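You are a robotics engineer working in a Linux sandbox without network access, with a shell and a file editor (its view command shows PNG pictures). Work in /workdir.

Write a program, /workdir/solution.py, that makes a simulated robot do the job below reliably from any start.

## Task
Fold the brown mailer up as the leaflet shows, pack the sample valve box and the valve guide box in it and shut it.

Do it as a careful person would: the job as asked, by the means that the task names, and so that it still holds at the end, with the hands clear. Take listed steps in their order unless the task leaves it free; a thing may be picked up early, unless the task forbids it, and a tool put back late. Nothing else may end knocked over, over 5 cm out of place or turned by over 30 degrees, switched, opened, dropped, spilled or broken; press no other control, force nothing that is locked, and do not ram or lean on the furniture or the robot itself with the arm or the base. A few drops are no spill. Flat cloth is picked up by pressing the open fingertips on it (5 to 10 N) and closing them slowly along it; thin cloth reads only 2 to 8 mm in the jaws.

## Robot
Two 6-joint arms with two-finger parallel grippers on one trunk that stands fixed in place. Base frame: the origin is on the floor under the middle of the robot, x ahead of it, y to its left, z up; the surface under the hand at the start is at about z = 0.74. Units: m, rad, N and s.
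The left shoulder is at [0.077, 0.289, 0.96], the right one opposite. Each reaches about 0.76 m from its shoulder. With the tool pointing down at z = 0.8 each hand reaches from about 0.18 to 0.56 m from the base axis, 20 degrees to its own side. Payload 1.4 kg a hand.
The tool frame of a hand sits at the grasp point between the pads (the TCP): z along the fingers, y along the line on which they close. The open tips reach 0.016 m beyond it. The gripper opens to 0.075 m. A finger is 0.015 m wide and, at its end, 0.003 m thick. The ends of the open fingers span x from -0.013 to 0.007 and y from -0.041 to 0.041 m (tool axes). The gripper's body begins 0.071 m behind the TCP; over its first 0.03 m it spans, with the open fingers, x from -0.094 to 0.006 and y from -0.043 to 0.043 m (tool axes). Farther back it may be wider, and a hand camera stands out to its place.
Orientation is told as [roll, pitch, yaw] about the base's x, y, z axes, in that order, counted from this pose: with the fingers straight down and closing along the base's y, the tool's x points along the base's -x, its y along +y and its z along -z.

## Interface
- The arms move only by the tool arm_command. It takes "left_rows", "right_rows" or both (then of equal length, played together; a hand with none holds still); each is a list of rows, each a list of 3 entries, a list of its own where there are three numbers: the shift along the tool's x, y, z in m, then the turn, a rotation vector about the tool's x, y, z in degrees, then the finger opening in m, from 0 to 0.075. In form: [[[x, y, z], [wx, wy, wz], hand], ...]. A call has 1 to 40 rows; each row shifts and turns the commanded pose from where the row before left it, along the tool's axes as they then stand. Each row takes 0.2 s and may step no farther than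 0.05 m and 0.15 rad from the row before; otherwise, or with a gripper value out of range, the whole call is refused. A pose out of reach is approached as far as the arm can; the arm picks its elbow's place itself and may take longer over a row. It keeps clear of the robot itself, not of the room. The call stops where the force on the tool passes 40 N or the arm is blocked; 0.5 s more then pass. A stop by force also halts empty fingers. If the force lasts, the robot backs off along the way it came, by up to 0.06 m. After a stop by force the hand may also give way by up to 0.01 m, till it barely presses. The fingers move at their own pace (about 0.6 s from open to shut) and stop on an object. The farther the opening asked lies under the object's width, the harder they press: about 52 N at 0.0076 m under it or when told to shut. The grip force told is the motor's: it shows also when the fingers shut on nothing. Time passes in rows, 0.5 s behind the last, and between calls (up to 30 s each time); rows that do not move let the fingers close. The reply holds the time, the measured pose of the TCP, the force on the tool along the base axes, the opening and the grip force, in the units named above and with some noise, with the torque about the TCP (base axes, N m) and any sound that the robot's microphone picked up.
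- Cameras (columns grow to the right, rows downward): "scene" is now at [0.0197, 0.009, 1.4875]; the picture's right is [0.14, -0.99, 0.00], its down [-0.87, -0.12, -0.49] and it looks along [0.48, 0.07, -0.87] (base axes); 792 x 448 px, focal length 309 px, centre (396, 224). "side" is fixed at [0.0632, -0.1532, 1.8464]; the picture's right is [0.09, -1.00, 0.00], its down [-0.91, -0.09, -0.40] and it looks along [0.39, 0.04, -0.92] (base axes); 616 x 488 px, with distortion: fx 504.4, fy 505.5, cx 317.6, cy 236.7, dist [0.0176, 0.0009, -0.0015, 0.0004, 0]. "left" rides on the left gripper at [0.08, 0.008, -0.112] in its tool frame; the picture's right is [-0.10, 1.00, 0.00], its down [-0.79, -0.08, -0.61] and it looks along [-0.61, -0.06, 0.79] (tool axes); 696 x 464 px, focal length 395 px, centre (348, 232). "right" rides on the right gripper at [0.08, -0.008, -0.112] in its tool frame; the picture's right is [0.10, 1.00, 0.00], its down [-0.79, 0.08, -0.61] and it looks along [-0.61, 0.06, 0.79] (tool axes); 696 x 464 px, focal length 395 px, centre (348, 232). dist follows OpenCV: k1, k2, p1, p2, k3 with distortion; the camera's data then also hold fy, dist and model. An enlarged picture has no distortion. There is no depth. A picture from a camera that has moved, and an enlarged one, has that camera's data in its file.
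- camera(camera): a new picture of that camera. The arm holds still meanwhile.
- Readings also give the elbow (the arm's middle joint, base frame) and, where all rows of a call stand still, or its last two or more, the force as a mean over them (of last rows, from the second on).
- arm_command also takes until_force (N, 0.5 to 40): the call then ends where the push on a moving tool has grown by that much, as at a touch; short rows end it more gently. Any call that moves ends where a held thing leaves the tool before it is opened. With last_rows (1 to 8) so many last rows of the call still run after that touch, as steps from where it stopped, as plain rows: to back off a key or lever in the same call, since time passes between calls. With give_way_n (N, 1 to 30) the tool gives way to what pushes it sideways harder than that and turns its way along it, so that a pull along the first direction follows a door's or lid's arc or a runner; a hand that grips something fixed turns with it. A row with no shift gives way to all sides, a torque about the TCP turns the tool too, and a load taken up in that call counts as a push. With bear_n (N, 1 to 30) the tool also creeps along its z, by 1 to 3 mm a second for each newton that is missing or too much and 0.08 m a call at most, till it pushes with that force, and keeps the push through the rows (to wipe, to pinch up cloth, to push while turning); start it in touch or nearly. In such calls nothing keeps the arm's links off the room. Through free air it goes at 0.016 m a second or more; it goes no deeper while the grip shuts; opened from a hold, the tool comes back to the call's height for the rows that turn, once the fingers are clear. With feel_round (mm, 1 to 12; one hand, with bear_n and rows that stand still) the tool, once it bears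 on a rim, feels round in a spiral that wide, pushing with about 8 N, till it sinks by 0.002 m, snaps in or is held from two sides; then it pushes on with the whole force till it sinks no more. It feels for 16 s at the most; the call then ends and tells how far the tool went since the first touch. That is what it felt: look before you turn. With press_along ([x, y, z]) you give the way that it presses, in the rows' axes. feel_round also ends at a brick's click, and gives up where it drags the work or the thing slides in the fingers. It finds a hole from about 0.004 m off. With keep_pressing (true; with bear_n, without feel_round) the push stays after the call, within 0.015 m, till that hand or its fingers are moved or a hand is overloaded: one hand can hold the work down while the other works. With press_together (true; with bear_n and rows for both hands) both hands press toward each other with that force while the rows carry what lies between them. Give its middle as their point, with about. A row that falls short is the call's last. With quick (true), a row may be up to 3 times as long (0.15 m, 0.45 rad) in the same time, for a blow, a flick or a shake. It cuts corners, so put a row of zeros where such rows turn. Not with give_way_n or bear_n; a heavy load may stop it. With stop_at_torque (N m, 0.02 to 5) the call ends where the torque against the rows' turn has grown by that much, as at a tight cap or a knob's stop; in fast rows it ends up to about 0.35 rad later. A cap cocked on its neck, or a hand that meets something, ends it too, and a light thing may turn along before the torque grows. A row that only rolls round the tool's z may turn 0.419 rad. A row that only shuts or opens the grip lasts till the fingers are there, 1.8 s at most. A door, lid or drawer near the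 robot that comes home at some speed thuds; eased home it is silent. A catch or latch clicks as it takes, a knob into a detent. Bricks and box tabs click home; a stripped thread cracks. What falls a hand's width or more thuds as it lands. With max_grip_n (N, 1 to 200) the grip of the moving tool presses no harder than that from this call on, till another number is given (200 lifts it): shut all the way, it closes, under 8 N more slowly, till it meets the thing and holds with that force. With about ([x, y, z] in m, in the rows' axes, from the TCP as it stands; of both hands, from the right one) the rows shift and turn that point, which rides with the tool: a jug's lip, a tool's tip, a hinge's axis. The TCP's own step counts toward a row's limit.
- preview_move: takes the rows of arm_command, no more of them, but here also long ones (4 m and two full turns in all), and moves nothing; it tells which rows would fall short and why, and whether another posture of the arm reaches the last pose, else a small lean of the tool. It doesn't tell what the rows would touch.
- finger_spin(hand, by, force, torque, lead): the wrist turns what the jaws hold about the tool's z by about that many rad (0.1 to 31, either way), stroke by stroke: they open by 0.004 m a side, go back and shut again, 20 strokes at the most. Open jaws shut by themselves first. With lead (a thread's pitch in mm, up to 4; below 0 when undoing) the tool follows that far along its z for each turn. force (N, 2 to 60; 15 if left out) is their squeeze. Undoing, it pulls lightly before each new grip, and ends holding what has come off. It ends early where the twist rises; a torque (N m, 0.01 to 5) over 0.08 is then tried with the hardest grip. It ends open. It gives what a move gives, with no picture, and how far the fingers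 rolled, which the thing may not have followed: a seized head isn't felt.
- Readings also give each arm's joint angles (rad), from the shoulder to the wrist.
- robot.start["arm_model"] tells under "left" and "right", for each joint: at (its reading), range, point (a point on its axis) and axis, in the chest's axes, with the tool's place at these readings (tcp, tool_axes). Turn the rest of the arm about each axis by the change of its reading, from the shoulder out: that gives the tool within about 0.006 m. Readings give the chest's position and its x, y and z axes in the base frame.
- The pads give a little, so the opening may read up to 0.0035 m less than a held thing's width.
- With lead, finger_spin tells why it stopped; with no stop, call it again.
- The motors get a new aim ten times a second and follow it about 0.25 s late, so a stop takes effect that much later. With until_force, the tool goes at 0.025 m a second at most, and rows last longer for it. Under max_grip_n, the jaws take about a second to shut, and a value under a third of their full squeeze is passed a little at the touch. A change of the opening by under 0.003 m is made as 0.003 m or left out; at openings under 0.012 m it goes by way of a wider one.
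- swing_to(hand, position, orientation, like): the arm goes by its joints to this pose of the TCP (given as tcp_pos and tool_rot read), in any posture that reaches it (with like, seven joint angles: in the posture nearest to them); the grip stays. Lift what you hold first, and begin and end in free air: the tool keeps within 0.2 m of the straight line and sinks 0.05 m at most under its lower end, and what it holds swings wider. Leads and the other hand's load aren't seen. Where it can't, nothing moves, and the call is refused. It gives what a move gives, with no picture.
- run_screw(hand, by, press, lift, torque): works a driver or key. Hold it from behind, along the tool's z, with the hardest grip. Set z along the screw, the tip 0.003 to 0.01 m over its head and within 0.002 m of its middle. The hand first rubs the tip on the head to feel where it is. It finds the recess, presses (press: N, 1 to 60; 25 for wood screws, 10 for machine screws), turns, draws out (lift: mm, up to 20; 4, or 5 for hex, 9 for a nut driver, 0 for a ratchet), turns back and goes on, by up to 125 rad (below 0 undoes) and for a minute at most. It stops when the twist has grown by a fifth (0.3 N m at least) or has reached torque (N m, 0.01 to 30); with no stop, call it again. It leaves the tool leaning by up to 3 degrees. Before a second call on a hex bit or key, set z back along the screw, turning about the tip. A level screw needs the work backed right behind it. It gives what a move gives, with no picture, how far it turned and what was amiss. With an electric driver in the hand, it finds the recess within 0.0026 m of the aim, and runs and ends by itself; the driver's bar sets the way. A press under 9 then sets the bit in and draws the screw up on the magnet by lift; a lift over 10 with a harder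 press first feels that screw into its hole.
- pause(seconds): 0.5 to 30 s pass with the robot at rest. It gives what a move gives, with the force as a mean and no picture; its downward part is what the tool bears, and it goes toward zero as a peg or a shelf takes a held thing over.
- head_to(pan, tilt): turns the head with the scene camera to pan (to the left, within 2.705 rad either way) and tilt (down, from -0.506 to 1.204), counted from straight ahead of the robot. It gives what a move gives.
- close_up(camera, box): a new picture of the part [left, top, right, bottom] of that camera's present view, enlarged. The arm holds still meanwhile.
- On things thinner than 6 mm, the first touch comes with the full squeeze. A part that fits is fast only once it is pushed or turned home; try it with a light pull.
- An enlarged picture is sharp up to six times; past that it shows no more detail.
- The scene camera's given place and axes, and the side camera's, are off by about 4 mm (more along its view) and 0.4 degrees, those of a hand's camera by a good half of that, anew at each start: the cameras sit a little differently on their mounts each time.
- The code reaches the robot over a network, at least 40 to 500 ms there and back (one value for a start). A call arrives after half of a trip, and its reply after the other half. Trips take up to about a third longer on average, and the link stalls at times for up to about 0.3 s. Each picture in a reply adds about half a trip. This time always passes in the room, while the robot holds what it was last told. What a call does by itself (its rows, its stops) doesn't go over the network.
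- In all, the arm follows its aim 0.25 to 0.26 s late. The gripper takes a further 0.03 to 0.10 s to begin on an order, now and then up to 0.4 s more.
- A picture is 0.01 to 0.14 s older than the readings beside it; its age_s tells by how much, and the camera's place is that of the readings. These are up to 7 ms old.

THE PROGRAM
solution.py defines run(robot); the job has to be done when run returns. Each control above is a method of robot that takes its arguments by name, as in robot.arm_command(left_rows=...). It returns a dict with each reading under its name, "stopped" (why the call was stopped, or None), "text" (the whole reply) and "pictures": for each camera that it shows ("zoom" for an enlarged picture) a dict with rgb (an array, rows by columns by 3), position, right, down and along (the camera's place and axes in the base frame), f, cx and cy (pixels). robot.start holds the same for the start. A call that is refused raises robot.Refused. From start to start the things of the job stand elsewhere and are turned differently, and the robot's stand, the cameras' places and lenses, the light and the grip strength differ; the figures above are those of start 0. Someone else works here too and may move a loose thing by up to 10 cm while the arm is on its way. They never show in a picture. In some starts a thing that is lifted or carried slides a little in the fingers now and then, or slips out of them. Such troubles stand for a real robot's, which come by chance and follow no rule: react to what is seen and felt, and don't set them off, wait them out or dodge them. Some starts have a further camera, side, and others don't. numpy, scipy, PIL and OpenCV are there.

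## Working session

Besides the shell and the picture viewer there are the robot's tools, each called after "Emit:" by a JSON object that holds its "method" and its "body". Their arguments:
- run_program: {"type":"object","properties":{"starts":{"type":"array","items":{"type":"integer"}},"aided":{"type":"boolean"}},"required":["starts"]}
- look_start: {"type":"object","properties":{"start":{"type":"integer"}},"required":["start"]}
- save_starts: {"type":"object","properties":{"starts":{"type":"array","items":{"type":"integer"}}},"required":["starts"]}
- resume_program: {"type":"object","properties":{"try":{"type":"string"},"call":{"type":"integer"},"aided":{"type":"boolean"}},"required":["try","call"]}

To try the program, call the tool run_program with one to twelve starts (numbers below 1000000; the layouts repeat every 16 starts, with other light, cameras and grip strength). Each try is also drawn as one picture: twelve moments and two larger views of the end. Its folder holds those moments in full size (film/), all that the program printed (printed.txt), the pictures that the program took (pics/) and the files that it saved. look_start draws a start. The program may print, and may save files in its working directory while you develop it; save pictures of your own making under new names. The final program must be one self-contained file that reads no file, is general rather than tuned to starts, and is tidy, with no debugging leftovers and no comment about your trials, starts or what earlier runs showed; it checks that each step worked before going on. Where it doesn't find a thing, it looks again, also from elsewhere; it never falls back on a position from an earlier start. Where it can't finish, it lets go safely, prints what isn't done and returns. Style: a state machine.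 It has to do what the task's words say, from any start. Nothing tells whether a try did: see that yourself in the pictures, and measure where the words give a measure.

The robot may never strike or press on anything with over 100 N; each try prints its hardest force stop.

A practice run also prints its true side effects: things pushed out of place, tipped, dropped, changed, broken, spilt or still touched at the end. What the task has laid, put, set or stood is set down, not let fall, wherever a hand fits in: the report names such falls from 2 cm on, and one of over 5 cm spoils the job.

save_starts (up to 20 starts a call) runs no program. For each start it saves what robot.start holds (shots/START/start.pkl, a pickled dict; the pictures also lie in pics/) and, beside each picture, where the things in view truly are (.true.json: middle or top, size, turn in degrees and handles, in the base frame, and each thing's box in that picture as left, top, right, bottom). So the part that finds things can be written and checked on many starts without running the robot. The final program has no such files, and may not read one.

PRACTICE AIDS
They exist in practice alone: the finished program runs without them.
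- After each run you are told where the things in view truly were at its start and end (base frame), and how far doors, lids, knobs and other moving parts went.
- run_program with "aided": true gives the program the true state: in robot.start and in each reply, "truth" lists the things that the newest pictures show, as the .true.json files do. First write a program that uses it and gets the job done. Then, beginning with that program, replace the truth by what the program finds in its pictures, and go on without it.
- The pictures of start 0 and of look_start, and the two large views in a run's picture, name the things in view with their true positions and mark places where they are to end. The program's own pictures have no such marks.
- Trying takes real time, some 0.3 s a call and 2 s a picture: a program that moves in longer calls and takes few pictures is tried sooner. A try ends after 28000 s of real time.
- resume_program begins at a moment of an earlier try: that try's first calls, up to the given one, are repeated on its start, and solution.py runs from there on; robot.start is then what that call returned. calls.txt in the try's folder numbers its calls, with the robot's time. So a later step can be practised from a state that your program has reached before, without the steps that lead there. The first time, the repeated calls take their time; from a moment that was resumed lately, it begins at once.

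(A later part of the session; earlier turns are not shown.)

```bash
cd /workdir; cat core.py
```

```text
import itertools
import re
from collections import Counter, namedtuple
from functools import partial

import cv2
import numpy as np
from scipy.optimize import least_squares
from scipy.spatial.transform import Rotation

inv = np.linalg.inv
norm = np.linalg.norm
rad = np.radians

# ---------------------------------------------------------------- geometry


def unit(v):
    v = np.array(v, float)
    return v / norm(v)


def pose(p, R=np.eye(3)):
    T = np.eye(4)
    T[:3, :3], T[:3, 3] = R, p
    return T


def turn(v):
    """Rotation matrix of a rotation vector."""
    return cv2.Rodrigues(np.array(v, float))[0]


def turn_of(R):
    return Rotation.from_matrix(R).as_rotvec()


def Rx(a):
    c, s = np.cos(a), np.sin(a)
    return np.array([[1, 0, 0], [0, c, -s], [0, s, c]])


def Ry(a):
    c, s = np.cos(a), np.sin(a)
    return np.array([[c, 0, s], [0, 1, 0], [-s, 0, c]])


def Rz(a):
    c, s = np.cos(a), np.sin(a)
    return np.array([[c, -s, 0], [s, c, 0], [0, 0, 1]])


def twist(x):
    return pose(x[:3], turn(x[3:]))


def twist_of(T):
    return np.r_[T[:3, 3], turn_of(T[:3, :3])]


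def apply(T, X):
    return np.asarray(X) @ T[:3, :3].T + T[:3, 3]


def between(A, B, u):
    return pose(A[:3, 3] + (B[:3, 3] - A[:3, 3]) * u, A[:3, :3] @ turn(turn_of(A[:3, :3].T @ B[:3, :3]) * u))


def stride(A, B, length, angle):
    """How many steps of this length or angle lie between two poses."""
    step = twist_of(inv(A) @ B)
    return max(norm(step[:3]) / length, norm(step[3:]) / angle)


def on_table(x):
    return pose([x[0], x[1], TABLE], Rz(x[2]))


def flat_of(M):
    return np.array([M[0, 3], M[1, 3], np.arctan2(M[1, 0], M[0, 0])])


# ---------------------------------------------------------------- the arms

TABLE = 0.74
SIDE = {'left': 1.0, 'right': -1.0}
DOWN = np.diag([-1.0, 1.0, -1.0])
LIMITS = np.array([[-2.583, -1.536, 0.035, -1.536, 0.035, -2.059], [3.019, 2.059, 3.054, 1.536, 3.107, 2.059]])
UPPER, FORE, FORE_BEND, WRIST = 0.264, np.hypot(0.245, 0.06), np.arctan2(0.06, 0.245), 0.074
HAND = np.array([0.044, 0.0, 0.1663])
TIP = 0.015
FLEX = np.array([0, 0.7, 1.8, 6.2, 4.7, 0]) / 1000      # rad for each N m of weight
PLAY = np.array([2.7, 0.8, 0.3, 0.6, 1.2, 0.7]) / 1000  # backlash, rad
LAG = np.array([4.3, 13.3, 9.0, 10.5, 9.5, 8.0]) / 1000  # how far friction holds a joint behind its aim
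STIFF = np.array([75, 75, 75, 10, 10, 10])              # N m for each rad between a joint and its aim


def links(s, q):
    """Joint places, the two axes across the wrist, and the tool pose of the arm on side s."""
    R = Rz(-s * q[0])
    p0 = np.array([0.06, 0.3 * s, 0.96])
    p1 = p0 + R @ [0.02, 0, 0]
    R = R @ Ry(q[1])
    p2 = p1 + R @ [0, 0, UPPER]
    R = R @ Ry(q[2] - np.pi / 2)
    p3 = p2 + R @ [0.245, 0, 0.06]
    R = R @ Ry(q[3] - np.pi / 2)
    p4 = p3 - R[:, 2] * WRIST
    tool = R @ Rx(s * (q[4] - np.pi / 2)) @ Rz(s * q[5]) @ DOWN
    return [p0, p1, p2, p3, p4], R, pose(p4 + tool @ HAND, tool)


def forward(s, q):
    return links(s, q)[2]


def inverse(s, T):
    """Joint angles for a tool pose; None where it is too far."""
    W = T[:3, 3] - T[:3, :3] @ HAND - [0.06, 0.3 * s, 0.96]
    heading = np.arctan2(W[1], W[0])
    R = Rz(-heading) @ T[:3, :3] @ DOWN
    a, b, c = np.arctan2(R[0, 2], R[2, 2]), -np.arcsin(np.clip(R[1, 2], -1, 1)), np.arctan2(R[1, 0], R[1, 1])
    r, z = np.hypot(W[0], W[1]) - 0.02 + WRIST * np.sin(a), W[2] + WRIST * np.cos(a)
    cos = (r * r + z * z - UPPER ** 2 - FORE ** 2) / (2 * UPPER * FORE)
    if abs(cos) > 1:
        return None
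    bend = np.arccos(cos)
    q2 = np.arctan2(r, z) - np.arctan2(FORE * np.sin(bend), UPPER + FORE * cos)
    q3 = bend + FORE_BEND
    return np.array([-s * heading, q2, q3, (a - q2 - q3) % (2 * np.pi) - np.pi, np.pi / 2 + s * b, s * c])


def slack(q):
    return -1.0 if q is None else min((q - LIMITS[0]).min(), (LIMITS[1] - q).min())


def sag(s, q):
    """How far the arm's weight bends each joint beyond its motor."""
    p, R, T = links(s, q)
    centres = np.array([(p[1] + p[2]) / 2, (p[2] + p[3]) / 2, (p[3] + p[4]) / 2, p[4] + T[:3, 2] * 0.02,
                        p[4] + T[:3, :3] @ [0.005, 0, 0.075]])
    weights = np.array([1.3, 1.0, 0.45, 0.4, 0.7]) * 9.81
    torque = np.zeros(6)
    for j, axis in zip(range(1, 5), (R[:, 1], R[:, 1], R[:, 1], s * R[:, 0])):
        lever = weights[j - 1:] @ (centres[j - 1:] - p[j])
        torque[j] = lever[0] * axis[1] - lever[1] * axis[0]
    return FLEX * torque


def yielding(s, q, wrench):
    """How far beyond q the motors must aim for the tool to push with this force and torque."""
    p, R, T = links(s, q)
    axes = np.array([[0, 0, -s], R[:, 1], R[:, 1], R[:, 1], s * R[:, 0], -s * T[:3, 2]])
    return np.sum(axes * (np.cross(T[:3, 3] - np.array(p + p[-1:]), wrench[:3]) + wrench[3:]), axis=1) / STIFF


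def told_pose(reply, name):
    return pose(reply[name + '_tcp_pos'], Rotation.from_euler('xyz', reply[name + '_tool_rot']).as_matrix() @ DOWN)


class Stuck(Exception):
    """A step cannot be done."""


# A place on a hand's way: tool pose, opening, the force it exerts, the spot (x, y) of the fingertip that does, and a further torque.
Go = namedtuple('Go', 'pose grip force spot torque', defaults=(None, (0, 0, 0), (0, 0), (0, 0, 0)))


class Arm:
    """One arm: its errors (joint offsets, stand, camera mount), what it was told and where it is."""
    SPREAD = np.array([0.035] * 6 + [0.01, 0.006, 0.005, 0.008, 0.012, 0.001] + [0.002] * 3 + [0.004] * 3)

    def __init__(self, name, reply):
        self.name, self.s = name, SIDE[name]
        self.errors = np.zeros(18)
        self.way = np.zeros(6)
        self.cargo, self.holding = np.zeros((0, 5)), False
        self.read(reply)
        self.lose(reply)
        self.grip = min(0.075, self.width)
        right, down, along = [-0.0974 * self.s, 0.9952, 0], [-0.7871, -0.077 * self.s, -0.612], [-0.6091, -0.0597 * self.s, 0.7908]
        self.mount = pose([0.0795, 0.0077 * self.s, -0.1129], Rotation.from_matrix(np.column_stack([right, down, along])).as_matrix())

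    def read(self, reply):
        self.q = inverse(self.s, told_pose(reply, self.name))
        self.torque, self.width = np.array(reply[self.name + '_torque']), reply[self.name + '_grip_width']

    def lose(self, reply):
        """The commanded pose is no longer known: take the measured one for it."""
        self.told, self.aim, self.lost = told_pose(reply, self.name), self.q.copy(), True
        self.lead, self.wrench = np.zeros(6), np.zeros(6)

    def home(self):
        """A pose beside the work, out of the head camera's view of it."""
        return pose([0.27, 0.50 * self.s, 0.98], Rz(0.7 * self.s) @ DOWN)

    def stand(self, e):
        foot = np.array([0.06, 0.3 * self.s, 0.96])
        R = turn(e[9:12])
        return pose(foot + e[6:9] - R @ foot, R)

    def tool_at(self, q, way, e=None):
        e = self.errors if e is None else e
        return self.stand(e) @ forward(self.s, q + e[:6] + sag(self.s, q) - PLAY * way)

    def camera_at(self, q, way, e=None):
        e = self.errors if e is None else e
        return self.tool_at(q, way, e) @ self.mount @ twist(e[12:])

    def tool(self):
        """Where the tool truly is."""
        return self.tool_at(self.q, self.way)

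    def goal(self):
        """Where the tool was last sent."""
        return self.tool_at(self.aim, np.zeros(6))

    def joints_for(self, T):
        q = inverse(self.s, inv(self.stand(self.errors)) @ T)
        if q is None:
            return None
        q = q - self.errors[:6]
        return q - sag(self.s, q)

    def order(self, q, grip, wrench):
        """The pose to command for joint angles q, aimed ahead by what friction and the push take."""
        step = q - self.aim
        self.way = np.clip(self.way + step / 0.004, -1, 1)
        self.lead = np.clip(self.lead + 3 * step, -LAG, LAG) if abs(step).max() > 1e-6 else self.lead
        self.aim, self.wrench = q, wrench
        beyond = yielding(self.s, q, wrench)
        beyond /= max(1, stride(forward(self.s, q), forward(self.s, q + beyond), 0.125, np.pi))
        q = q + self.lead + PLAY * self.way + beyond
        return forward(self.s, np.clip(q, LIMITS[0] + 0.012, LIMITS[1] - 0.012)), grip

    def rows(self, T, grip, parts):
        """Rows that lead the commanded pose to T."""
        rows = []
        for left in range(parts, 0, -1):
            U = between(self.told, T, 1 / left)
            step = twist_of(inv(self.told) @ U)
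            self.told, self.grip = U, self.grip + (grip - self.grip) / left
            rows.append([step[:3].tolist(), np.degrees(step[3:]).tolist(), float(np.clip(self.grip, 0, 0.075))])
        return rows


# Balls round the hand, in tool axes: centre, radius, and which finger carries it.
BALLS = np.array([[0, 0, 6, 11, 1], [0, 0, 6, 11, -1], [-12, 3, -17, 22, 1], [-12, -3, -17, 22, -1],
                  [-28, 8, -45, 36, 1], [-28, -8, -45, 36, -1], [-18, 22, -77, 34, 0], [-18, -22, -77, 34, 0],
                  [-70, 22, -75, 36, 0], [-70, -22, -75, 36, 0], [-44, 0, -120, 34, 0], [-44, 0, -166, 44, 0],
                  [40, 0, -125, 16, 0], [90, 0, -120, 28, 0]]) / [1000, 1000, 1000, 1000, 1]
STAND = [(pose([0, 0, 0.885]), [0.17, 0.44, 0.03]), (pose([-0.05, 0, 1.2]), [0.1, 0.08, 0.45])]
LEAFLET = (pose([0.68, -0.48, 0.9], Rz(-0.22)), [0.15, 0.36, 0.25])
BENCH = (pose([0.6, 0, TABLE - 0.1]), [0.6, 1.0, 0.1])


def balls(arm, q, grip):
    """Centres and radii of balls that cover the hand, what it carries, and the forearm."""
    p, R, T = links(arm.s, q + arm.errors[:6])
    parts = np.vstack([BALLS, arm.cargo])
    hand = apply(T, parts[:, :3] + np.outer(parts[:, 4], [0, grip / 2, 0]))
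    motor = [p[4] + R[:, 0] * 0.066, (p[3] + p[4]) / 2 + R[:, 0] * 0.055]
    fore = [p[3] + (p[2] - p[3]) * u for u in (0, 0.25, 0.5, 0.75, 1)]
    return apply(arm.stand(arm.errors), np.vstack([hand, motor, fore])), np.r_[parts[:, 3], 0.042, 0.038, [0.05] * 5]


def gap(centres, radii, blocks):
    """The least distance between balls and blocks (pose, half size)."""
    return min((norm(np.maximum(abs((centres - T[:3, 3]) @ T[:3, :3]) - half, 0), axis=1) - radii).min() for T, half in blocks)


def aimed(point, z, y, touch=(0, 0)):
    """The tool pose with fingers along z, closing along y, whose tip has its spot touch (x, y) at point."""
    z = unit(z)
    x = unit(np.cross(y, z))
    R = np.column_stack([x, np.cross(z, x), z])
    return pose(np.asarray(point) - R @ [touch[0], touch[1], TIP], R)


def leaning(degrees, towards):
    """The direction that is turned from straight down by so much towards a level direction."""
    return np.r_[unit(towards[:2]) * np.sin(rad(degrees)), -np.cos(rad(degrees))]


def raised(T, by):
    return pose([0, 0, by]) @ T


def backed(T, by):
    return T @ pose([0, 0, -by])


class Rig:
    """Both arms, and ways through free air."""

    def __init__(self, robot):
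        self.robot = robot
        self.arms = {name: Arm(name, robot.start) for name in SIDE}
        self.left, self.right = self.arms['left'], self.arms['right']
        self.reply = robot.start
        self.leaflet = LEAFLET
        self.clicks = 0

    def other(self, arm):
        return self.right if arm is self.left else self.left

    def obstacles(self):
        return []

    def take(self, reply):
        for arm in self.arms.values():
            arm.read(reply)
        self.reply = reply
        self.clicks += str(reply.get('heard', '')).count('click')
        return reply

    def follow(self, paths, rest=0, **options):
        """paths: for each arm equally many (joint angles, opening, wrench), one for each row."""
        marks = list(zip(*(p + p[-1:] * rest for p in paths.values())))
        rows, origin = {a: [] for a in paths}, []
        for index, mark in enumerate(marks):
            orders = {a: a.order(*m) for a, m in zip(paths, mark)}
            parts = 1 + int(max(stride(a.told, T, 0.045, 0.14) for a, (T, _) in orders.items()))
            origin += [index] * parts
            for a, (T, grip) in orders.items():
                rows[a] += a.rows(T, grip, parts)
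        for k in range(0, len(origin), 40):
            reply = self.take(self.robot.arm_command(**{a.name + '_rows': r[k:k + 40] for a, r in rows.items()}, **options))
            trouble = reply['stopped'] or next((v for k, v in reply.items() if 'out of reach' in k), None)
            if trouble:
                row = re.search(r'row (\d+)', trouble)
                row = min(k + int(row.group(1)), len(origin)) - 1 if row else k
                holds = {a: (a.aim, a.grip, a.wrench) for a in self.arms.values() if a not in rows and a.wrench.any()}
                for arm in self.arms.values() if reply['stopped'] else rows:
                    arm.lose(reply)
                for arm in rows:
                    arm.grip = rows[arm][row][2]
                if 'left the tool' not in trouble or any(len(a.cargo) for a in rows):
                    raise Stuck('a move was cut short: %s' % trouble)
                ahead = marks[min(origin[row] + 1, len(marks) - 1):]
                paths = {**dict(zip(paths, zip(*ahead))), **{a: [hold] * len(ahead) for a, hold in holds.items()}}
                return self.follow({a: [(*path[0][:2], path[0][2] * u) for u in (0.25, 0.5, 0.75)] + list(path)
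                                    for a, path in paths.items()}, **options)

    def move(self, plans, speed=0.1, rest=0, **options):
        """plans: for each arm a list of poses or Go; the lists are played together, leg by leg, each at its speed."""
        at = {a: (a.goal(), a.grip, a.wrench) for a in plans}
        paths = {a: [] for a in plans}
        for k in range(max(len(p) for p in plans.values())):
            to = {}
            for a, p in plans.items():
                go = p[min(k, len(p) - 1)]
                go = go if isinstance(go, Go) else Go(go)
                torque = np.cross(go.pose[:3, :3] @ [*go.spot, TIP], go.force) + go.torque
                to[a] = (go.pose, at[a][1] if go.grip is None else go.grip, np.r_[go.force, torque])
            v = speed[min(k, len(speed) - 1)] if isinstance(speed, list) else speed
            count = 1 + int(max(max(stride(at[a][0], to[a][0], 0.2 * v, min(0.11, 1.2 * v)), norm(to[a][2] - at[a][2]) / 6) for a in plans))
            for a in plans:
                for u in np.arange(1, count + 1) / count:
                    q = a.joints_for(between(at[a][0], to[a][0], u))
                    if slack(q) < 0.015:
                        raise Stuck('the %s arm does not reach' % a.name)
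                    paths[a].append((q, *(was + (now - was) * u for was, now in zip(at[a][1:], to[a][1:]))))
            at = to
        self.follow(paths, rest, **options)

    def settle(self, arms, within=0.0012, tries=3):
        """Nudge free arms until they are where they were sent."""
        for _ in range(tries):
            astray = [a for a in arms if stride(a.tool(), a.goal(), within, 12 * within) > 1]
            if not astray:
                break
            for a in astray:
                miss = a.aim + PLAY * a.way - a.q
                big = abs(miss) > 0.0015
                same = np.sign(miss) == np.sign(a.lead)
                more = np.clip(a.lead + miss, -2.5 * LAG, 2.5 * LAG)
                a.lead = np.where(big, np.where(same, more, 0.9 * LAG * np.sign(miss)), a.lead)
                a.way = np.where(big, np.clip(a.way + miss / 0.004, -1, 1), a.way)
            self.follow({a: [(a.aim, a.grip, a.wrench)] for a in astray})

    def room(self, arm, q, grip, blocks, others):
        """How much room the arm has at these joint angles."""
        centres, radii = balls(arm, q, grip)
        apart = (norm(centres[:, None] - others[0], axis=2) - radii[:, None] - others[1]).min()
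        return min(gap(centres, radii, blocks), apart - 0.01, gap(centres[:-1], radii[:-1], STAND))

    def way_to(self, arm, T, grip):
        """Joint angles, row by row, on a clear way to T; None if there is none."""
        end = arm.joints_for(T)
        if slack(end) < 0.02:
            return None
        other = self.other(arm)
        others, blocks = balls(other, other.q, other.width), [BENCH, self.leaflet] + self.obstacles()
        wide = max(grip, arm.grip)
        needs = [min(0.02, self.room(arm, q, wide, blocks, others) - 0.002) for q in (arm.aim, end)]
        ends = arm.goal()[:3, 3], T[:3, 3]

        def leg(a, b):
            count = int(np.ceil(max(abs(b - a).max() / 0.1, 1)))
            while True:
                path = [a + (b - a) * u for u in np.linspace(0, 1, count + 1)]
                tools = [forward(arm.s, q) for q in path]
                steps = np.array([twist_of(inv(A) @ B) for A, B in zip(tools, tools[1:])])
                if norm(steps[:, :3], axis=1).max() < 0.03 and norm(steps[:, 3:], axis=1).max() < 0.105:
                    break
                count += 1 + count // 4
            for q, tool in zip(path[1:], tools[1:]):
                need = min(n + 0.2 * max(0, norm(tool[:3, 3] - p) - 0.04) for n, p in zip(needs, ends))
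                if self.room(arm, q, wide, blocks, others) < min(0.02, need):
                    return None
            return path[1:]

        def escapes(U):
            near = [raised(U, 0.07), backed(U, 0.08), raised(U, 0.15), raised(backed(U, 0.08), 0.08)]
            near += [pose(Rz(a) @ [0.06, 0, 0.04]) @ U for a in np.arange(4) * np.pi / 2]
            return [q for q in map(arm.joints_for, near) if slack(q) > 0.02]

        # Two trees of clear legs grow from the ends until one can be joined to the other.
        trees, chance = [[[arm.aim]], [[end]]], np.random.default_rng(0)
        tries = [escapes(arm.goal()), escapes(T)]
        direct = leg(arm.aim, end)
        for count in range(0 if direct else 600):
            k = count % 2
            if tries[k]:
                branch, q = trees[k][0], tries[k].pop(0)
            else:
                branch = trees[k][chance.integers(len(trees[k]))]
                pull = arm.joints_for(arm.home()) - branch[-1]
                q = branch[-1] + pull * chance.uniform(0, 1) ** 3 + chance.normal(0, chance.uniform(0.04, 0.3), 6)
            twig = slack(q) > 0.02 and leg(branch[-1], q)
            if twig:
                trees[k].append(branch + twig)
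                for facing in sorted(trees[1 - k], key=lambda b: norm(b[-1] - q))[:2]:
                    out, back = (trees[k][-1], facing) if k == 0 else (facing, trees[k][-1])
                    bridge = leg(out[-1], back[-1])
                    if bridge:
                        return out[1:] + bridge + back[-2::-1]
        return direct

    def travel(self, arm, T, grip=None):
        """Go to T through free air."""
        grip = arm.grip if grip is None else grip
        path = self.way_to(arm, T, grip)
        if path is None:
            raise Stuck('the %s arm finds no clear way' % arm.name)
        self.follow({arm: [(q, grip, np.zeros(6)) for q in path]})
        if arm.lost:
            self.retell(arm)

    def retell(self, arm):
        """Tell the robot the arm's pose afresh, so that rows count from a known place."""
        told = forward(arm.s, arm.aim)
        rot = Rotation.from_matrix(told[:3, :3] @ DOWN).as_euler('xyz')
        self.take(self.robot.swing_to(hand=arm.name, position=told[:3, 3].tolist(), orientation=rot.tolist(),
                                      like=[*arm.aim[:2], 0.0, *arm.aim[2:]]))
        arm.told, arm.lead, arm.lost = told, np.zeros(6), False

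    def go_home(self, *arms):
        for arm in arms or (self.left, self.right):
            if norm(twist_of(inv(arm.goal()) @ arm.home())) > 0.05:
                self.travel(arm, arm.home())

    def pause(self, seconds):
        self.take(self.robot.pause(seconds=seconds))

    def picture(self, name):
        return self.robot.camera(camera=name)['pictures'][name]
```

```bash
cd /workdir; cat vis.py
```

```text
# ---------------------------------------------------------------- the mailer and the two boxes

X, Y, UP = np.eye(3)
BLUE, ORANGE = 'sample valve box', 'valve guide box'
SIZES = {BLUE: np.array([0.125, 0.036, 0.034]), ORANGE: np.array([0.070, 0.042, 0.020])}
CARD = 0.003


def arc(x, y, r, start, end, count):
    return [(x + r * np.cos(a), y + r * np.sin(a)) for a in rad(np.linspace(start, end, count))]


def mirrored(points, sx, sy=1):
    return [(sx * x, sy * y) for x, y in points[::sx * sy]]


def symmetric(points):
    return points + mirrored(points, -1)


def mailer_panels():
    """For each panel: what it hangs on, a point of its hinge, the hinge's axis, and its outline on the flat blank in mm.

    The origin is the middle of the base, x points to the right and y to the lid. F and B are the front and back wall,
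    L the lid and T its tuck flap. On the left (l) and right (r): FE and BE the ears, O, T and I the outer wall, its top
    and the inner wall, W the lid's wing."""
    panels = {'base': (None, None, None, symmetric([(93.2, -56.5), (93.2, 56.5)])),
              'F': ('base', (0, -56.5), (-1, 0), symmetric(arc(0, -119.5, 11, 75, 0, 3) + [(90, -119.5), (90, -56.5)])),
              'B': ('base', (0, 56.5), (1, 0), symmetric([(90, 56.5), (90, 119.5)])),
              'L': ('B', (0, 119.5), (1, 0), symmetric([(82, 119.5), (82, 229.1)])),
              'T': ('L', (0, 229.1), (1, 0), symmetric([(77, 229.1)] + arc(54, 262, 23, 0, 90, 5)))}
    ear = [(90, 59.7), (138, 59.7), (141.5, 63.5), (141.5, 101), (117, 115.5), (90, 117.3)]
    for key, s in (('r', 1), ('l', -1)):
        for name, parent, outline in (
                ('FE', 'F', mirrored(ear, 1, -1)), ('BE', 'B', ear),
                ('O', 'base', [(93.2, -56.5), (98, -57.8), (156.4, -57.8), (156.4, 57.8), (98, 57.8), (93.2, 56.5)]),
                ('T', key + 'O', [(156.4, -54.3), (163.1, -54), (163.1, 54), (156.4, 54.3)]),
                ('I', key + 'T', [(163.1, -54), (223.4, -50.7), (223.4, 50.7), (163.1, 54)]),
                ('W', 'L', [(82, 121.5), (91, 122.5), (101, 127), (112, 135.5), (124, 149.5), (135.5, 168), (135.5, 203), (82, 222)])):
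            panels[key + name] = (parent, (s * outline[0][0], 0), (0, -s), mirrored(outline, s))
    return panels


PANELS = mailer_panels()
OUTLINES = {name: np.array([[x, y, 1.5] for x, y in panel[3]]) / 1000 for name, panel in PANELS.items()}
SLOTS = [[(x + a, y + b) for a, b in ((-2.3, -11.7), (-2.3, 11.7), (2.3, 11.7), (2.3, -11.7))] for x in (86.5, -86.5) for y in (29.5, -29.5)]


def frames(angles):
    """The pose of each panel in the mailer's axes, with the hinges at these angles in degrees."""
    places = {'base': np.eye(4)}
    for name, (parent, point, axis, _) in list(PANELS.items())[1:]:
        R, p = turn(np.r_[axis, 0] * rad(angles.get(name, 0))), np.r_[point, 1.5] / 1000
        places[name] = places[parent] @ pose(p - R @ p, R)
    return places


def flat_mask(cell):
    """The flat blank, drawn in cells of so many mm."""
    mask = np.zeros((int(640 / cell),) * 2, np.uint8)
    for panel in PANELS.values():
        cv2.fillPoly(mask, [np.round((np.array(panel[3]) + 320) / cell * 16 - 8).astype(np.int32)], 1, shift=4)
    return mask


def flat_edges():
    """Points along the flat blank's cut edges, and their outward normals."""
    mask, found = flat_mask(0.5), []
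    for outline in [panel[3] for panel in PANELS.values()] + SLOTS:
        for a, b in zip(np.array(outline), np.roll(outline, -1, 0)):
            length, along = norm(b - a), unit(b - a)
            count, normal = max(1, int((length - 3) / 4)) * (length >= 4), np.array([along[1], -along[0]])
            for k in range(count):
                p = a + along * (1.5 + (k + 0.5) / count * (length - 3))
                column, row = ((p + 3.5 * normal + 320) / 0.5).astype(int)
                at_tab = abs(p[0]) > 223 and 16 < abs(p[1]) < 43
                if (outline in SLOTS or not mask[row, column]) and not at_tab:
                    found.append([*p / 1000, CARD, *normal, 0])
    return np.hsplit(np.array(found), 2)


EDGES, EDGE_NORMALS = flat_edges()

# ---------------------------------------------------------------- seeing


class View:
    """A picture, its camera, and what each pixel shows."""

    def __init__(self, picture, mounting=np.eye(4)):
        axes = Rotation.from_matrix(np.column_stack([picture[k] for k in ('right', 'down', 'along')])).as_matrix()
        self.place = pose(picture['position'], axes) @ mounting
        self.f, self.centre = picture['f'], np.array([picture['cx'], picture['cy']]) - 0.5
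        self.red, g, b = cv2.split(cv2.GaussianBlur(picture['rgb'].astype(np.float32), (0, 0), 0.8) + 2)
        self.shape, self.light = g.shape, np.log(self.red + g)
        # Hues count from the bench's green, which takes out the camera's colour cast.
        u, v = np.log(self.red / g), np.log(b / g)
        green = (u < -0.2) & (u > -0.6) & (v < 0) & (v > -0.4) & (g > 40)
        u, v = (u - np.median(u[green]), v - np.median(v[green])) if green.sum() > 500 else (u + 0.37, v + 0.19)
        lit = g > 16
        self.bench = lit & (u < 0.24) & (u > -0.25) & (abs(v) < 0.17)
        self.card = lit & (u > 0.33) & (u < 0.85) & (v < 0.02) & (v > -0.6)
        self.blue = lit & (u < 0.25) & (v > 0.42)
        self.orange = lit & (u > 0.74) & (v < -0.2)
        self.white = (abs(u - 0.37) < 0.15) & (v > 0.04) & (v < 0.35) & (g > 1.1 * np.median(g[self.bench] if self.bench.any() else g))

    def project(self, points):
        """Pixels of points in the camera's axes."""
        return self.centre + self.f * points[..., :2] / np.maximum(points[..., 2:], 1e-3)

    def pixels(self, points):
        return self.project(apply(inv(self.place), points))

    def point(self, pixel, height):
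        """What a pixel shows at some height over the bench."""
        ray = self.place[:3, :3] @ [*(pixel - self.centre) / self.f, 1]
        return self.place[:3, 3] + ray * (TABLE + height - self.place[2, 3]) / ray[2]

    def plan(self, image, height):
        """An image laid out on the cells of the bench's plan."""
        return sample(image, self.pixels(PLAN + UP * height))


CELL = 0.005
PLAN = np.stack(np.broadcast_arrays(*np.meshgrid(np.arange(0, 1, CELL), np.arange(-0.8, 0.8, CELL)), TABLE), -1)


def sample(image, pixels):
    return cv2.remap(image.astype(np.float32), pixels.astype(np.float32), None, cv2.INTER_LINEAR)


def fill(image, corners, value):
    cv2.fillPoly(image, [np.round(np.clip(corners, -2000, 3000) * 16).astype(np.int32)], value, shift=4)


def match(evidence, shape, rim, step):
    """Where on the plan a shape with so many cells of free rim fits best, turned by steps of degrees, and how well (up to 1)."""
    template = 2.0 * shape - cv2.dilate(shape, np.ones((2 * rim + 1,) * 2))
    size, options = len(shape), []
    padded = np.pad(evidence.astype(np.float32), (size // 2, size // 2 - 1))
    for degrees in range(0, 360, step):
        turned = cv2.warpAffine(template.astype(np.float32), cv2.getRotationMatrix2D((size / 2 - 0.5,) * 2, -degrees, 1), (size, size))
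        _, score, _, (column, row) = cv2.minMaxLoc(cv2.matchTemplate(padded, turned, cv2.TM_CCORR))
        options.append((score / abs(template).sum(), *PLAN[row, column, :2] - CELL / 2, rad(degrees)))
    score, *place = max(options)
    return on_table(place), score


def descend(cost, x, steps, rounds=5):
    """Lower a cost by trying each number a step up and down, with ever smaller steps."""
    x, least = np.array(x, float), cost(x)
    for scale in 0.5 ** np.arange(rounds):
        for _ in range(8):
            before = least
            for step in np.diag(steps) * scale:
                for sign in (1, -1):
                    while (tried := cost(x + sign * step)) < least:
                        x, least = x + sign * step, tried
            if least == before:
                break
    return x, least


def find_blank(view):
    return match(view.plan(1.0 * view.card - view.bench, CARD), flat_mask(1000 * CELL), 4, 3)


def fit_blank(view, T, spread, spans):
    """Fit the flat blank's edges, from its pose T in the camera's axes, searching so many pixels in each round.

    Gives the pose, the weight that the picture lends it, and the number of edge points that agree."""
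    first, prior = T, np.diag(np.repeat(spread, 3) ** -2.0)
    for span in spans:
        points = apply(T, EDGES)
        pixels = view.project(points)
        along = view.project(apply(T, EDGES + np.cross(UP, EDGE_NORMALS) / 1000)) - pixels
        across = along[:, ::-1] * [1, -1] / (norm(along, axis=1)[:, None] + 1e-9)
        across *= np.sign(np.sum(across * (view.project(apply(T, EDGES + EDGE_NORMALS / 1000)) - pixels), 1))[:, None]
        offsets, out = np.arange(-span, span + 1.0), across[:, None]
        line = pixels[:, None] + offsets[:, None] * out
        inner, outer = sample(view.red, line - out), sample(view.red, line + out)
        shade = (3 + view.f * 0.0035 / np.maximum(points[:, 2], 0.04))[:, None, None]
        border = (sample(view.card, line - 3 * out) > 0.6) & (np.maximum(*(sample(view.bench, line + d * out) for d in (3, shade))) > 0.5)
        drop = inner - outer
        score = drop * border / (inner + 20) * (1 - 0.4 * (offsets / span) ** 2)
        rows, best = np.arange(len(score)), np.clip(score.argmax(1), 1, 2 * span - 1)
        a, b, c = (drop[rows, best + k] for k in (-1, 0, 1))
        seen = pixels + across * (offsets[best] + np.clip(0.5 * (a - c) / np.minimum(a - 2 * b + c, -1e-6), -1, 1))[:, None]
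        good = (score[rows, best] > 0.08) & (points[:, 2] > 0.04)
        if good.sum() < 12:
            return first, np.zeros((6, 6)), 0
        points, across, seen = points[good], across[good], seen[good]
        for k in range(4):
            miss, *nudged = (np.sum((view.project(points + d) - seen) * across, 1) for d in np.vstack([0 * X, np.eye(3) * 1e-5]))
            slope = (np.transpose(nudged) - miss[:, None]) / 1e-5
            J, scale = np.hstack([slope, np.cross(points, slope)]), max(0.6, span / (3 + 2 * k))
            trust = (1 + (miss / scale) ** 2) ** -(1 + k // 2) / (3 * scale) ** 2
            weight = J.T @ (J * trust[:, None])
            step = twist(-np.linalg.solve(weight + prior, J.T @ (trust * miss) + prior @ twist_of(T @ inv(first))))
            T, points = step @ T, apply(step, points)
    return T, weight, int((abs(miss) < 1.5).sum())


def calibrate(arm, sights):
    """Fit an arm's errors to its camera's sights of the blank: joints, their way, the blank's place, its pose as seen, and its weight."""
    noise = np.diag(np.repeat([0.0005, 0.002], 3) ** 2)
    roots = [np.linalg.cholesky(inv(inv(sight[4] + np.eye(6)) + noise)).T for sight in sights]

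    def misfit(errors):
        misses = [root @ twist_of(inv(arm.camera_at(q, way, errors)) @ M @ inv(T)) for (q, way, M, T, _), root in zip(sights, roots)]
        return np.concatenate(misses + [errors / arm.SPREAD])
    arm.errors = least_squares(misfit, arm.errors, x_scale=0.01, loss='soft_l1', f_scale=2.5).x


def paint(view, M, angles):
    """An image that numbers the panels of the mailer as the camera sees them."""
    image, places, slabs = np.zeros(view.shape, np.uint8), frames(angles), []
    for number, name in enumerate(PANELS, 1):
        if name.endswith('E') and angles.get(name[0] + 'O', 0) > 70:
            continue
        T = inv(view.place) @ M @ places[name]
        middle = apply(T, OUTLINES[name])
        nearer = T[:3, 2] * CARD / 2 * -np.sign(T[:3, 2] @ middle[0])
        slabs.append((norm(middle.mean(0)) + (name == 'base'), number, view.project(middle + nearer), view.project(middle - nearer)))
    for _, number, near, far in sorted(slabs, key=lambda slab: -slab[0]):
        fill(image, cv2.convexHull(np.vstack([near, far]).astype(np.float32))[:, 0], len(PANELS) + 1)
        fill(image, near, number)
    return image


def fit_mailer(view, M, angles, choices):
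    """Fit the mailer's place and some angles to a picture: its outline, and an even shade on each panel.

    choices lists groups of rival angles. Gives the place, the angles, and the share of the outline's area that disagrees."""
    telling = np.flatnonzero((view.card | view.bench) & (cv2.dilate(view.card.astype(np.uint8), np.ones((61, 61))) > 0))
    card, light = view.card.ravel()[telling], view.light.ravel()[telling]
    light = (light - np.median(light[card]))[card] if card.any() else light[card]
    bench = cv2.bitwise_not(view.bench.astype(np.uint8) * 255)

    def cost(place, angles):
        image = paint(view, on_table(place), angles)
        numbers = image.ravel()[telling[card]]
        counts, sums = np.bincount(numbers), np.bincount(numbers, light)
        astray = np.count_nonzero(image > bench) + counts[0]
        return astray - 2 * np.sum(sums ** 2 / (counts + 30)), astray

    place, angles = flat_of(M), dict(angles)
    names = sorted({name for group in choices for rival in group for name in rival})
    for steps in ([0.016, 0.016, 0.12], [0.003, 0.003, 0.02]):
        place = descend(lambda x: cost(x, angles)[0], place, steps, 3)[0]
        for group in choices:
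            angles = min([angles] + [{**angles, **rival} for rival in group], key=lambda a: cost(place, a)[0])
    x = descend(lambda x: cost(x[:3], {**angles, **dict(zip(names, x[3:]))})[0], [*place, *(angles.get(name, 0) for name in names)],
                [0.0016, 0.0016, 0.012] + [4] * len(names), 3)[0]
    angles.update(zip(names, x[3:]))
    return on_table(x[:3]), angles, cost(x[:3], angles)[1] / max(1, card.sum())


def find_mailer(view, M, angles):
    """Where on the bench the mailer's outline, as it would look at M, fits best, and how well."""
    outline = view.plan(paint(view, M, angles) > 0, 0) > 0.5
    cells = (apply(M, np.dstack([*np.meshgrid(*[np.arange(-63.5, 64) * CELL] * 2), np.zeros((128, 128))])) - PLAN[0, 0])[..., :2] / CELL
    return match(view.plan(1.0 * view.card - view.bench, 0), (sample(outline, cells) > 0.5).astype(np.uint8), 4, 5)


def box_evidence(view, name):
    return 1.0 * (view.blue if name == BLUE else view.orange) + view.white - view.bench - (view.card & ~view.orange)


def find_box(view, name):
    """Where on the bench a box is likeliest to lie, and how sure that is."""
    size, shape = SIZES[name], np.zeros((36, 36), np.uint8)
    fill(shape, 17.5 + np.array(symmetric([(1, -1), (1, 1)])) * size[:2] / CELL / 2, 1)
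    colour = cv2.dilate(view.plan(view.blue if name == BLUE else view.orange, size[2] / 2), np.ones((13, 13)))
    T, score = match(view.plan(box_evidence(view, name), size[2] / 2) * (colour > 0.5), shape, 4, 10)
    return raised(T, size[2] / 2), score


def fit_box(view, name, B):
    """Fit a box's outline to a picture, from its pose B. Gives the pose and the share of the outline that the box fills."""
    corners, evidence = np.array(list(itertools.product((-0.5, 0.5), repeat=3))) * SIZES[name], box_evidence(view, name)

    def outline(x):
        image = np.zeros(view.shape, np.uint8)
        fill(image, cv2.convexHull(view.pixels(apply(raised(on_table(x), B[2, 3] - TABLE), corners)).astype(np.float32))[:, 0], 1)
        return evidence[image > 0]
    x = descend(lambda x: -outline(x).sum(), flat_of(B), [0.008, 0.008, 0.16], 6)[0]
    return raised(on_table(x), B[2, 3] - TABLE), outline(x).sum() / max(1, len(outline(x)))


def find_leaflet(view):
    """A block round the leaflet, which leans back from the line where its white board stands on the bench."""
    white = cv2.morphologyEx((view.plan(view.white, 0) > 0.5).astype(np.uint8), cv2.MORPH_OPEN, np.ones((2, 2)))
    bench = view.plan(view.bench, 0) > 0.5
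    foot = PLAN[:, 5:][(white[:, 5:] > 0) & (white[:, 4:-1] == 0) & bench[:, 2:-3] & bench[:, :-5]]
    foot, best = foot[foot[:, 0] > 0.35], foot[:0]
    for a, b in np.random.default_rng(0).choice(foot, (400, 2)) if len(foot) else ():
        if norm(b - a) > 0.05:
            on_line = foot[(abs(np.cross(foot - a, unit(b - a))[:, 2]) < 0.006) & (norm(foot - (a + b) / 2, axis=1) < 0.24)]
            best = max(best, on_line, key=len)
    if len(best) < 25:
        return None
    middle = best.mean(0)
    along = np.linalg.svd(best - middle)[2][0]
    back = np.cross(along, UP) * np.sign(along[1])
    low, high = np.percentile((best - middle) @ along, (1, 99))
    R = np.column_stack([back, np.cross(UP, back), UP]) @ Ry(rad(25))
    return pose(middle + along * (low + high) / 2 + R @ [0.06, 0, 0.15], R), [0.065, max(0.21, high - low) / 2 + 0.025, 0.155]
```

```bash
cd /workdir; cat eyes.py; cat machine.py
```

```text
class Eyes(Rig):
    """What is known of the mailer, the two boxes and the leaflet, and the looks that keep it up to date."""

    def __init__(self, robot):
        super().__init__(robot)
        self.M, self.angles = None, dict.fromkeys(PANELS, 0)
        self.boxes, self.packed = {}, {}  # the poses of the boxes on the bench, and of those in the mailer in its axes
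        self.mounting, self.pan, self.wide = np.eye(4), None, None
        self.sights = {name: [] for name in SIDE}

    def panels(self, M, names):
        """Blocks round some panels of the mailer at M."""
        blocks, places = [], frames(self.angles)
        for name in names:
            low, high = OUTLINES[name].min(0), OUTLINES[name].max(0)
            blocks.append((M @ places[name] @ pose((low + high) / 2), (high - low) / 2 + 0.002 * UP))
        return blocks

    def box_blocks(self):
        return [(B, SIZES[name] / 2) for name, B in self.boxes.items()]

    def obstacles(self):
        return self.box_blocks() + ([] if self.M is None else self.panels(self.M, PANELS))

    def head_view(self, pan=0.0):
        if pan != self.pan:
            self.take(self.robot.head_to(pan=pan, tilt=1.08))
        self.pan, self.wide = pan, View(self.picture('scene'), self.mounting)
        return self.wide

    def hand_view(self, arm):
        self.pause(0.5)
        view = View(self.picture(arm.name))
        view.place = arm.camera_at(arm.q, arm.way)
        return view

    def enlarged(self, points):
        """An enlarged picture of the head camera that takes in these points."""
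        wide = self.wide if self.pan == 0 else self.head_view()
        pixels = wide.pixels(points)
        box = np.clip([pixels.min(0) - 16, pixels.max(0) + 16], 0, wide.shape[::-1]).astype(int)
        return View(self.robot.close_up(camera='scene', box=box.ravel().tolist())['pictures']['zoom'], self.mounting)

    def mailer_view(self, *poses):
        """An enlarged picture of the mailer, as it was last seen and with each of these sets of angles."""
        places = [frames({**self.angles, **angles}) for angles in ({}, *poses)]
        return self.enlarged(np.vstack([apply(self.M @ place[name], OUTLINES[name]) for place in places for name in PANELS]))

    def search(self, what, find, sure):
        """Look for a thing until it is seen: straight ahead, to both sides, then from each hand."""
        for pan in (0.0, 0.5, -0.5):
            found, score = find(self.head_view(pan))
            if score > sure:
                return found
        for arm in self.arms.values():
            self.travel(arm, pose([0.36, 0.24 * arm.s, 1.08], Ry(-0.7) @ DOWN))
            found, score = find(self.hand_view(arm))
            self.go_home(arm)
            if score > sure:
                return found
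        raise Stuck('the %s is not to be seen' % what)

    def see_blank(self):
        """Find the flat blank. As it lies on the bench, it also shows how the head camera sits on its mount."""
        self.M = self.search('flat mailer', find_blank, 0.6)
        view = self.mailer_view()
        seen, _, count = fit_blank(view, inv(view.place) @ self.M, (0.01, 0.02), (20, 12, 8, 6, 4, 3))
        if count < 100:
            raise Stuck('the edges of the flat mailer are not clear')
        self.M = on_table(flat_of(view.place @ seen))
        self.mounting = self.mounting @ inv(view.place) @ self.M @ inv(seen)

    def see_mailer(self, choices):
        """Measure the mailer's place and the angles that the last step may have changed."""
        for _ in range(3):
            M, angles, astray = fit_mailer(self.mailer_view(*itertools.chain(*choices)), self.M, self.angles, choices)
            if astray < 0.1:
                self.M, self.angles = M, angles
                return
            self.M = self.search('mailer', lambda view: find_mailer(view, M, angles), 0.6)
        raise Stuck('the shape of the mailer is not clear')

    def see_box(self, name):
        self.boxes.pop(name, None)
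        B = self.search(name, lambda view: find_box(view, name), 0.35)
        closer, share = fit_box(self.enlarged(B[:3, 3] + 0.07 * np.array([X, -X, Y, -Y])), name, B)
        self.boxes[name] = closer if share > 0.3 else B

    def viewpoints(self, arm, count):
        """Tool poses from which the hand's camera sees the flat blank, and that differ much in all joints."""
        chance, found, other = np.random.default_rng(len(self.sights[arm.name])), [], self.other(arm)
        others, blocks, sight = balls(other, other.q, other.width), [BENCH, self.leaflet] + self.obstacles(), unit([-0.4, 0, 0.9])
        for _ in range(2000):
            z = leaning(chance.uniform(0, 60), Rz(chance.uniform(0, 7)) @ X)
            R = aimed([0, 0, 0], z, Rz(chance.uniform(0, 7)) @ X)[:3, :3]
            target = apply(self.M, [0, 0.03, 0]) + [*chance.uniform(-0.06, 0.06, 2), 0]
            T = pose(target - R @ (arm.mount[:3, 3] + sight * chance.uniform(0.26, 0.34)), R)
            q = arm.joints_for(T)
            if slack(q) > 0.1 and (R @ sight)[2] < -0.6 and self.room(arm, q, 0.075, blocks, others) > 0.03:
                found.append((q, T))
        chosen = found[:1]
        while len(chosen) < min(count, len(found)):
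            chosen.append(max(found, key=lambda f: min(norm((f[0] - c[0]) * [2, 2, 1.5, 1, 1, 0.5]) for c in chosen)))
        return [T for q, T in sorted(chosen, key=lambda c: c[0][5])]

    def learn_arm(self, arm, count):
        """Find the arm's errors from its camera's pictures of the flat blank."""
        sights, M = list(self.sights[arm.name]), self.M
        for T in self.viewpoints(arm, count):
            if self.way_to(arm, T, 0.075):
                self.travel(arm, T, 0.075)
                view = self.hand_view(arm)
                search = ((0.02, 0.07), (40, 28, 18, 10, 6, 4, 4)) if len(sights) < 4 else ((0.01, 0.03), (20, 12, 6, 4, 4))
                seen, weight, points = fit_blank(view, inv(view.place) @ M, *search)
                if points > 60:
                    sights.append((arm.q, arm.way, M, seen, weight))
                    calibrate(arm, sights)
        self.go_home(arm)
        self.see_blank()
        if stride(M, self.M, 0.002, 0.01) > 1:
            calibrate(arm, self.sights[arm.name])
            raise Stuck('the mailer has been moved')
        self.sights[arm.name] = sights


# ---------------------------------------------------------------- the state machine

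# A state: its task in words, the test that it is done, what it does, the hinge angles that may then be seen, and how often to try.
State = namedtuple('State', 'task done act choices tries', defaults=((), 3))


def rivals(name, *angles):
    return [{name: angle} for angle in angles]


class Job(Hands):
    """The job as a row of states. The machine is always in the first state whose result it has not seen."""

    def __init__(self, robot):
        super().__init__(robot)
        self.surveyed, self.tries = False, Counter()

    def states(self):
        left, right, up = self.left, self.right, lambda name, least: self.angles[name] > least
        front, back = rivals('F', 0, 15, 45, 70, 88), rivals('B', 0, 30, 65, 85)
        states = [State('find the mailer and the two boxes', lambda: self.surveyed, self.survey)]

        def for_each(arms, task, done, act, choices=lambda key: (), tries=3):
            states.extend(State(task % arm.name, partial(done, arm.name[0]), partial(act, arm), choices(arm.name[0]), tries) for arm in arms)

        def lessons(task, least, count):
            states.extend(State(task % arm.name, lambda arm=arm: len(self.sights[arm.name]) >= least, partial(self.learn_arm, arm, count))
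                          for arm in (left, right))

        lessons('get to know the %s arm', 3, 4)
        states += [State('put the %s aside' % name, partial(self.is_aside, name), partial(self.park, arm, name), tries=5)
                   for arm, name in ((left, BLUE), (right, ORANGE))]
        states += [State('bring the mailer within reach', self.is_placed, self.place, tries=12)]
        lessons('get to know the %s arm well', 9, 8)
        states += [State('crease the front wall', lambda: up('F', 10), self.crease_front, [front], 5),
                   State('raise the front wall', lambda: up('F', 55), self.raise_front, [front]),
                   State('lift the edge of the tuck flap', lambda: up('T', 10) or up('B', 55), self.crease_tuck, [rivals('T', 0, 18)], 5),
                   State('raise the back wall', lambda: up('B', 55), self.raise_back, [back])]
        for_each((right, left), 'fold in the %s ears', lambda k: up(k + 'FE', 65) and up(k + 'BE', 65), self.fold_ears,
                 lambda k: [rivals(k + ear, -8, 40, 85) for ear in ('FE', 'BE')])
        for_each((right, left), 'roll the %s side wall home', lambda k: up(k + 'O', 80) and up(k + 'T', 75), self.fold_side,
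                 lambda k: [[{k + 'O': o, k + 'T': t, k + 'I': i} for o, t, i in ((0, 0, 0), (50, 0, 0), (51, 44, 65), (90, 90, 90))]])
        states += [State('pack the %s' % name, lambda name=name: name in self.packed, partial(self.load, arm, name), tries=5)
                   for arm, name in ((right, ORANGE), (left, BLUE))]
        states += [State('fold the tuck flap', lambda: up('T', 55) or up('L', 30), self.bend_tuck, [rivals('T', 18, 45, 75)])]
        for_each((right, left), 'fold the %s wing of the lid', lambda k: up(k + 'W', 78), self.bend_wing, lambda k: [rivals(k + 'W', 0, 50, 95)])
        return states + [State('shut the lid', lambda: up('L', 84), partial(self.shut, left),
                               [[{'L': 0, 'T': 75}, {'L': 53, 'T': 75}, {'L': 70, 'T': 95}, {'L': 90, 'T': 90}]])]

    def survey(self):
        self.go_home(*sorted(self.arms.values(), key=lambda arm: -abs(arm.goal()[1, 3])))
        self.leaflet = find_leaflet(self.head_view()) or self.leaflet
        self.see_blank()
        for name in SIZES:
            self.see_box(name)
        self.surveyed = True

    def is_flat(self):
        return not any(self.angles.values())

    def is_aside(self, name):
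        return self.is_parked(name) or not self.is_flat()

    def workplace(self):
        return LID_AWAY if self.angles['B'] > 55 else LID_LEFT

    def is_placed(self):
        leeway = 1 if self.is_flat() or self.angles['B'] > 55 else 1.6
        return stride(self.M, self.workplace(), 0.018, 0.08) < leeway or self.angles['L'] > 30

    def place(self):
        (self.turn_tray if self.angles['F'] > 55 else self.slide_blank)(self.workplace())

    def crease_front(self):
        self.crease([(35, -56.5), (-35, -56.5)], (0, -1), 63)
        self.angles['F'] = 15

    def crease_tuck(self):
        self.crease([(0, 229.1), (30, 229.1), (-30, 229.1)], (0, 1), 56)
        self.angles['T'] = 18

    def raise_front(self):
        self.pin(self.left, (0, 12, 3), leaning(45, -Y), X)
        self.raise_wall(self.right, 'F', 35, [(0, 48), (160, 46)])
        self.go_home(self.right)
        self.unpin(self.left)

    def raise_back(self):
        self.pin(self.right, (186, 0, 3), leaning(40, Y), X, 0.03, 18)
        self.raise_wall(self.left, 'B', 45, [(0, 208), (80, 205), (100, 55), (160, 50)])
        self.go_home(self.left)
        self.unpin(self.right)

    def fold_ears(self, arm):
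        holder = self.other(arm)
        self.hold_front(holder)
        for wall in 'BF':
            if self.angles[arm.name[0] + wall + 'E'] <= 65:
                self.fold_ear(arm, wall)
        self.go_home(arm)
        self.let_go(holder)

    def fold_side(self, arm):
        holder = self.other(arm)
        self.hold_front(holder, 0.03)
        if self.angles['B'] < 85:
            self.stand_back(arm)
        if self.angles[arm.name[0] + 'T'] + self.angles[arm.name[0] + 'I'] < 70:
            self.raise_side(arm, holder)
        else:
            self.catch_side(arm)
        self.roll_side(arm)
        self.latch(arm)
        self.go_home(arm)
        self.let_go(holder)

    def load(self, arm, name):
        self.see_box(name)
        if not self.is_inside(name):
            if not self.is_parked(name):
                return self.park(arm, name)
            self.pack(arm, name)
            self.look([])
            self.see_box(name)
        if self.is_inside(name):
            self.packed[name] = inv(self.M) @ self.boxes.pop(name)

    def is_inside(self, name):
        return all(abs(apply(inv(self.M), self.boxes[name][:3, 3])[:2]) < [0.093, 0.06] - SIZES[name][:2] / 2)

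    def bend_tuck(self):
        self.hold_lid(self.left)
        self.fold_tuck(self.right)
        if self.angles['rW'] <= 78:
            self.fold_wing(self.right)
        self.go_home(self.right)
        self.let_go(self.left, backed(self.left.goal(), 0.09))

    def bend_wing(self, arm):
        holder = self.other(arm)
        self.hold_front(holder, 0.01)
        self.fold_wing(arm)
        self.go_home(arm)
        self.let_go(holder)

    def look(self, choices):
        """Bring the hands out of the way and see how things stand."""
        self.go_home()
        if self.is_flat():
            self.see_blank()
        else:
            self.see_mailer(list(choices) + [[{name: angle}] for name, angle in self.angles.items() if angle])

    def attempt(self, action):
        """Do something; where it breaks off, say why. Tells whether it ran through."""
        try:
            action()
        except (Stuck, self.robot.Refused) as trouble:
            print('  broke off:', trouble)
            return False
        return True

    def step(self, state):
        print(state.task)
        if not self.attempt(state.act):
            self.attempt(self.withdraw)
        return not self.surveyed or any(self.attempt(partial(self.look, state.choices)) for _ in range(2))

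    def run(self):
        states = self.states()
        while state := next((s for s in states if not s.done()), None):
            self.tries[state.task] += 1
            if self.tries[state.task] > state.tries or not self.step(state):
                print('Not done:', '; '.join(s.task for s in states[states.index(state):]))
                return
        print('The mailer is folded, packed and shut.')


def run(robot):
    Job(robot).run()
```

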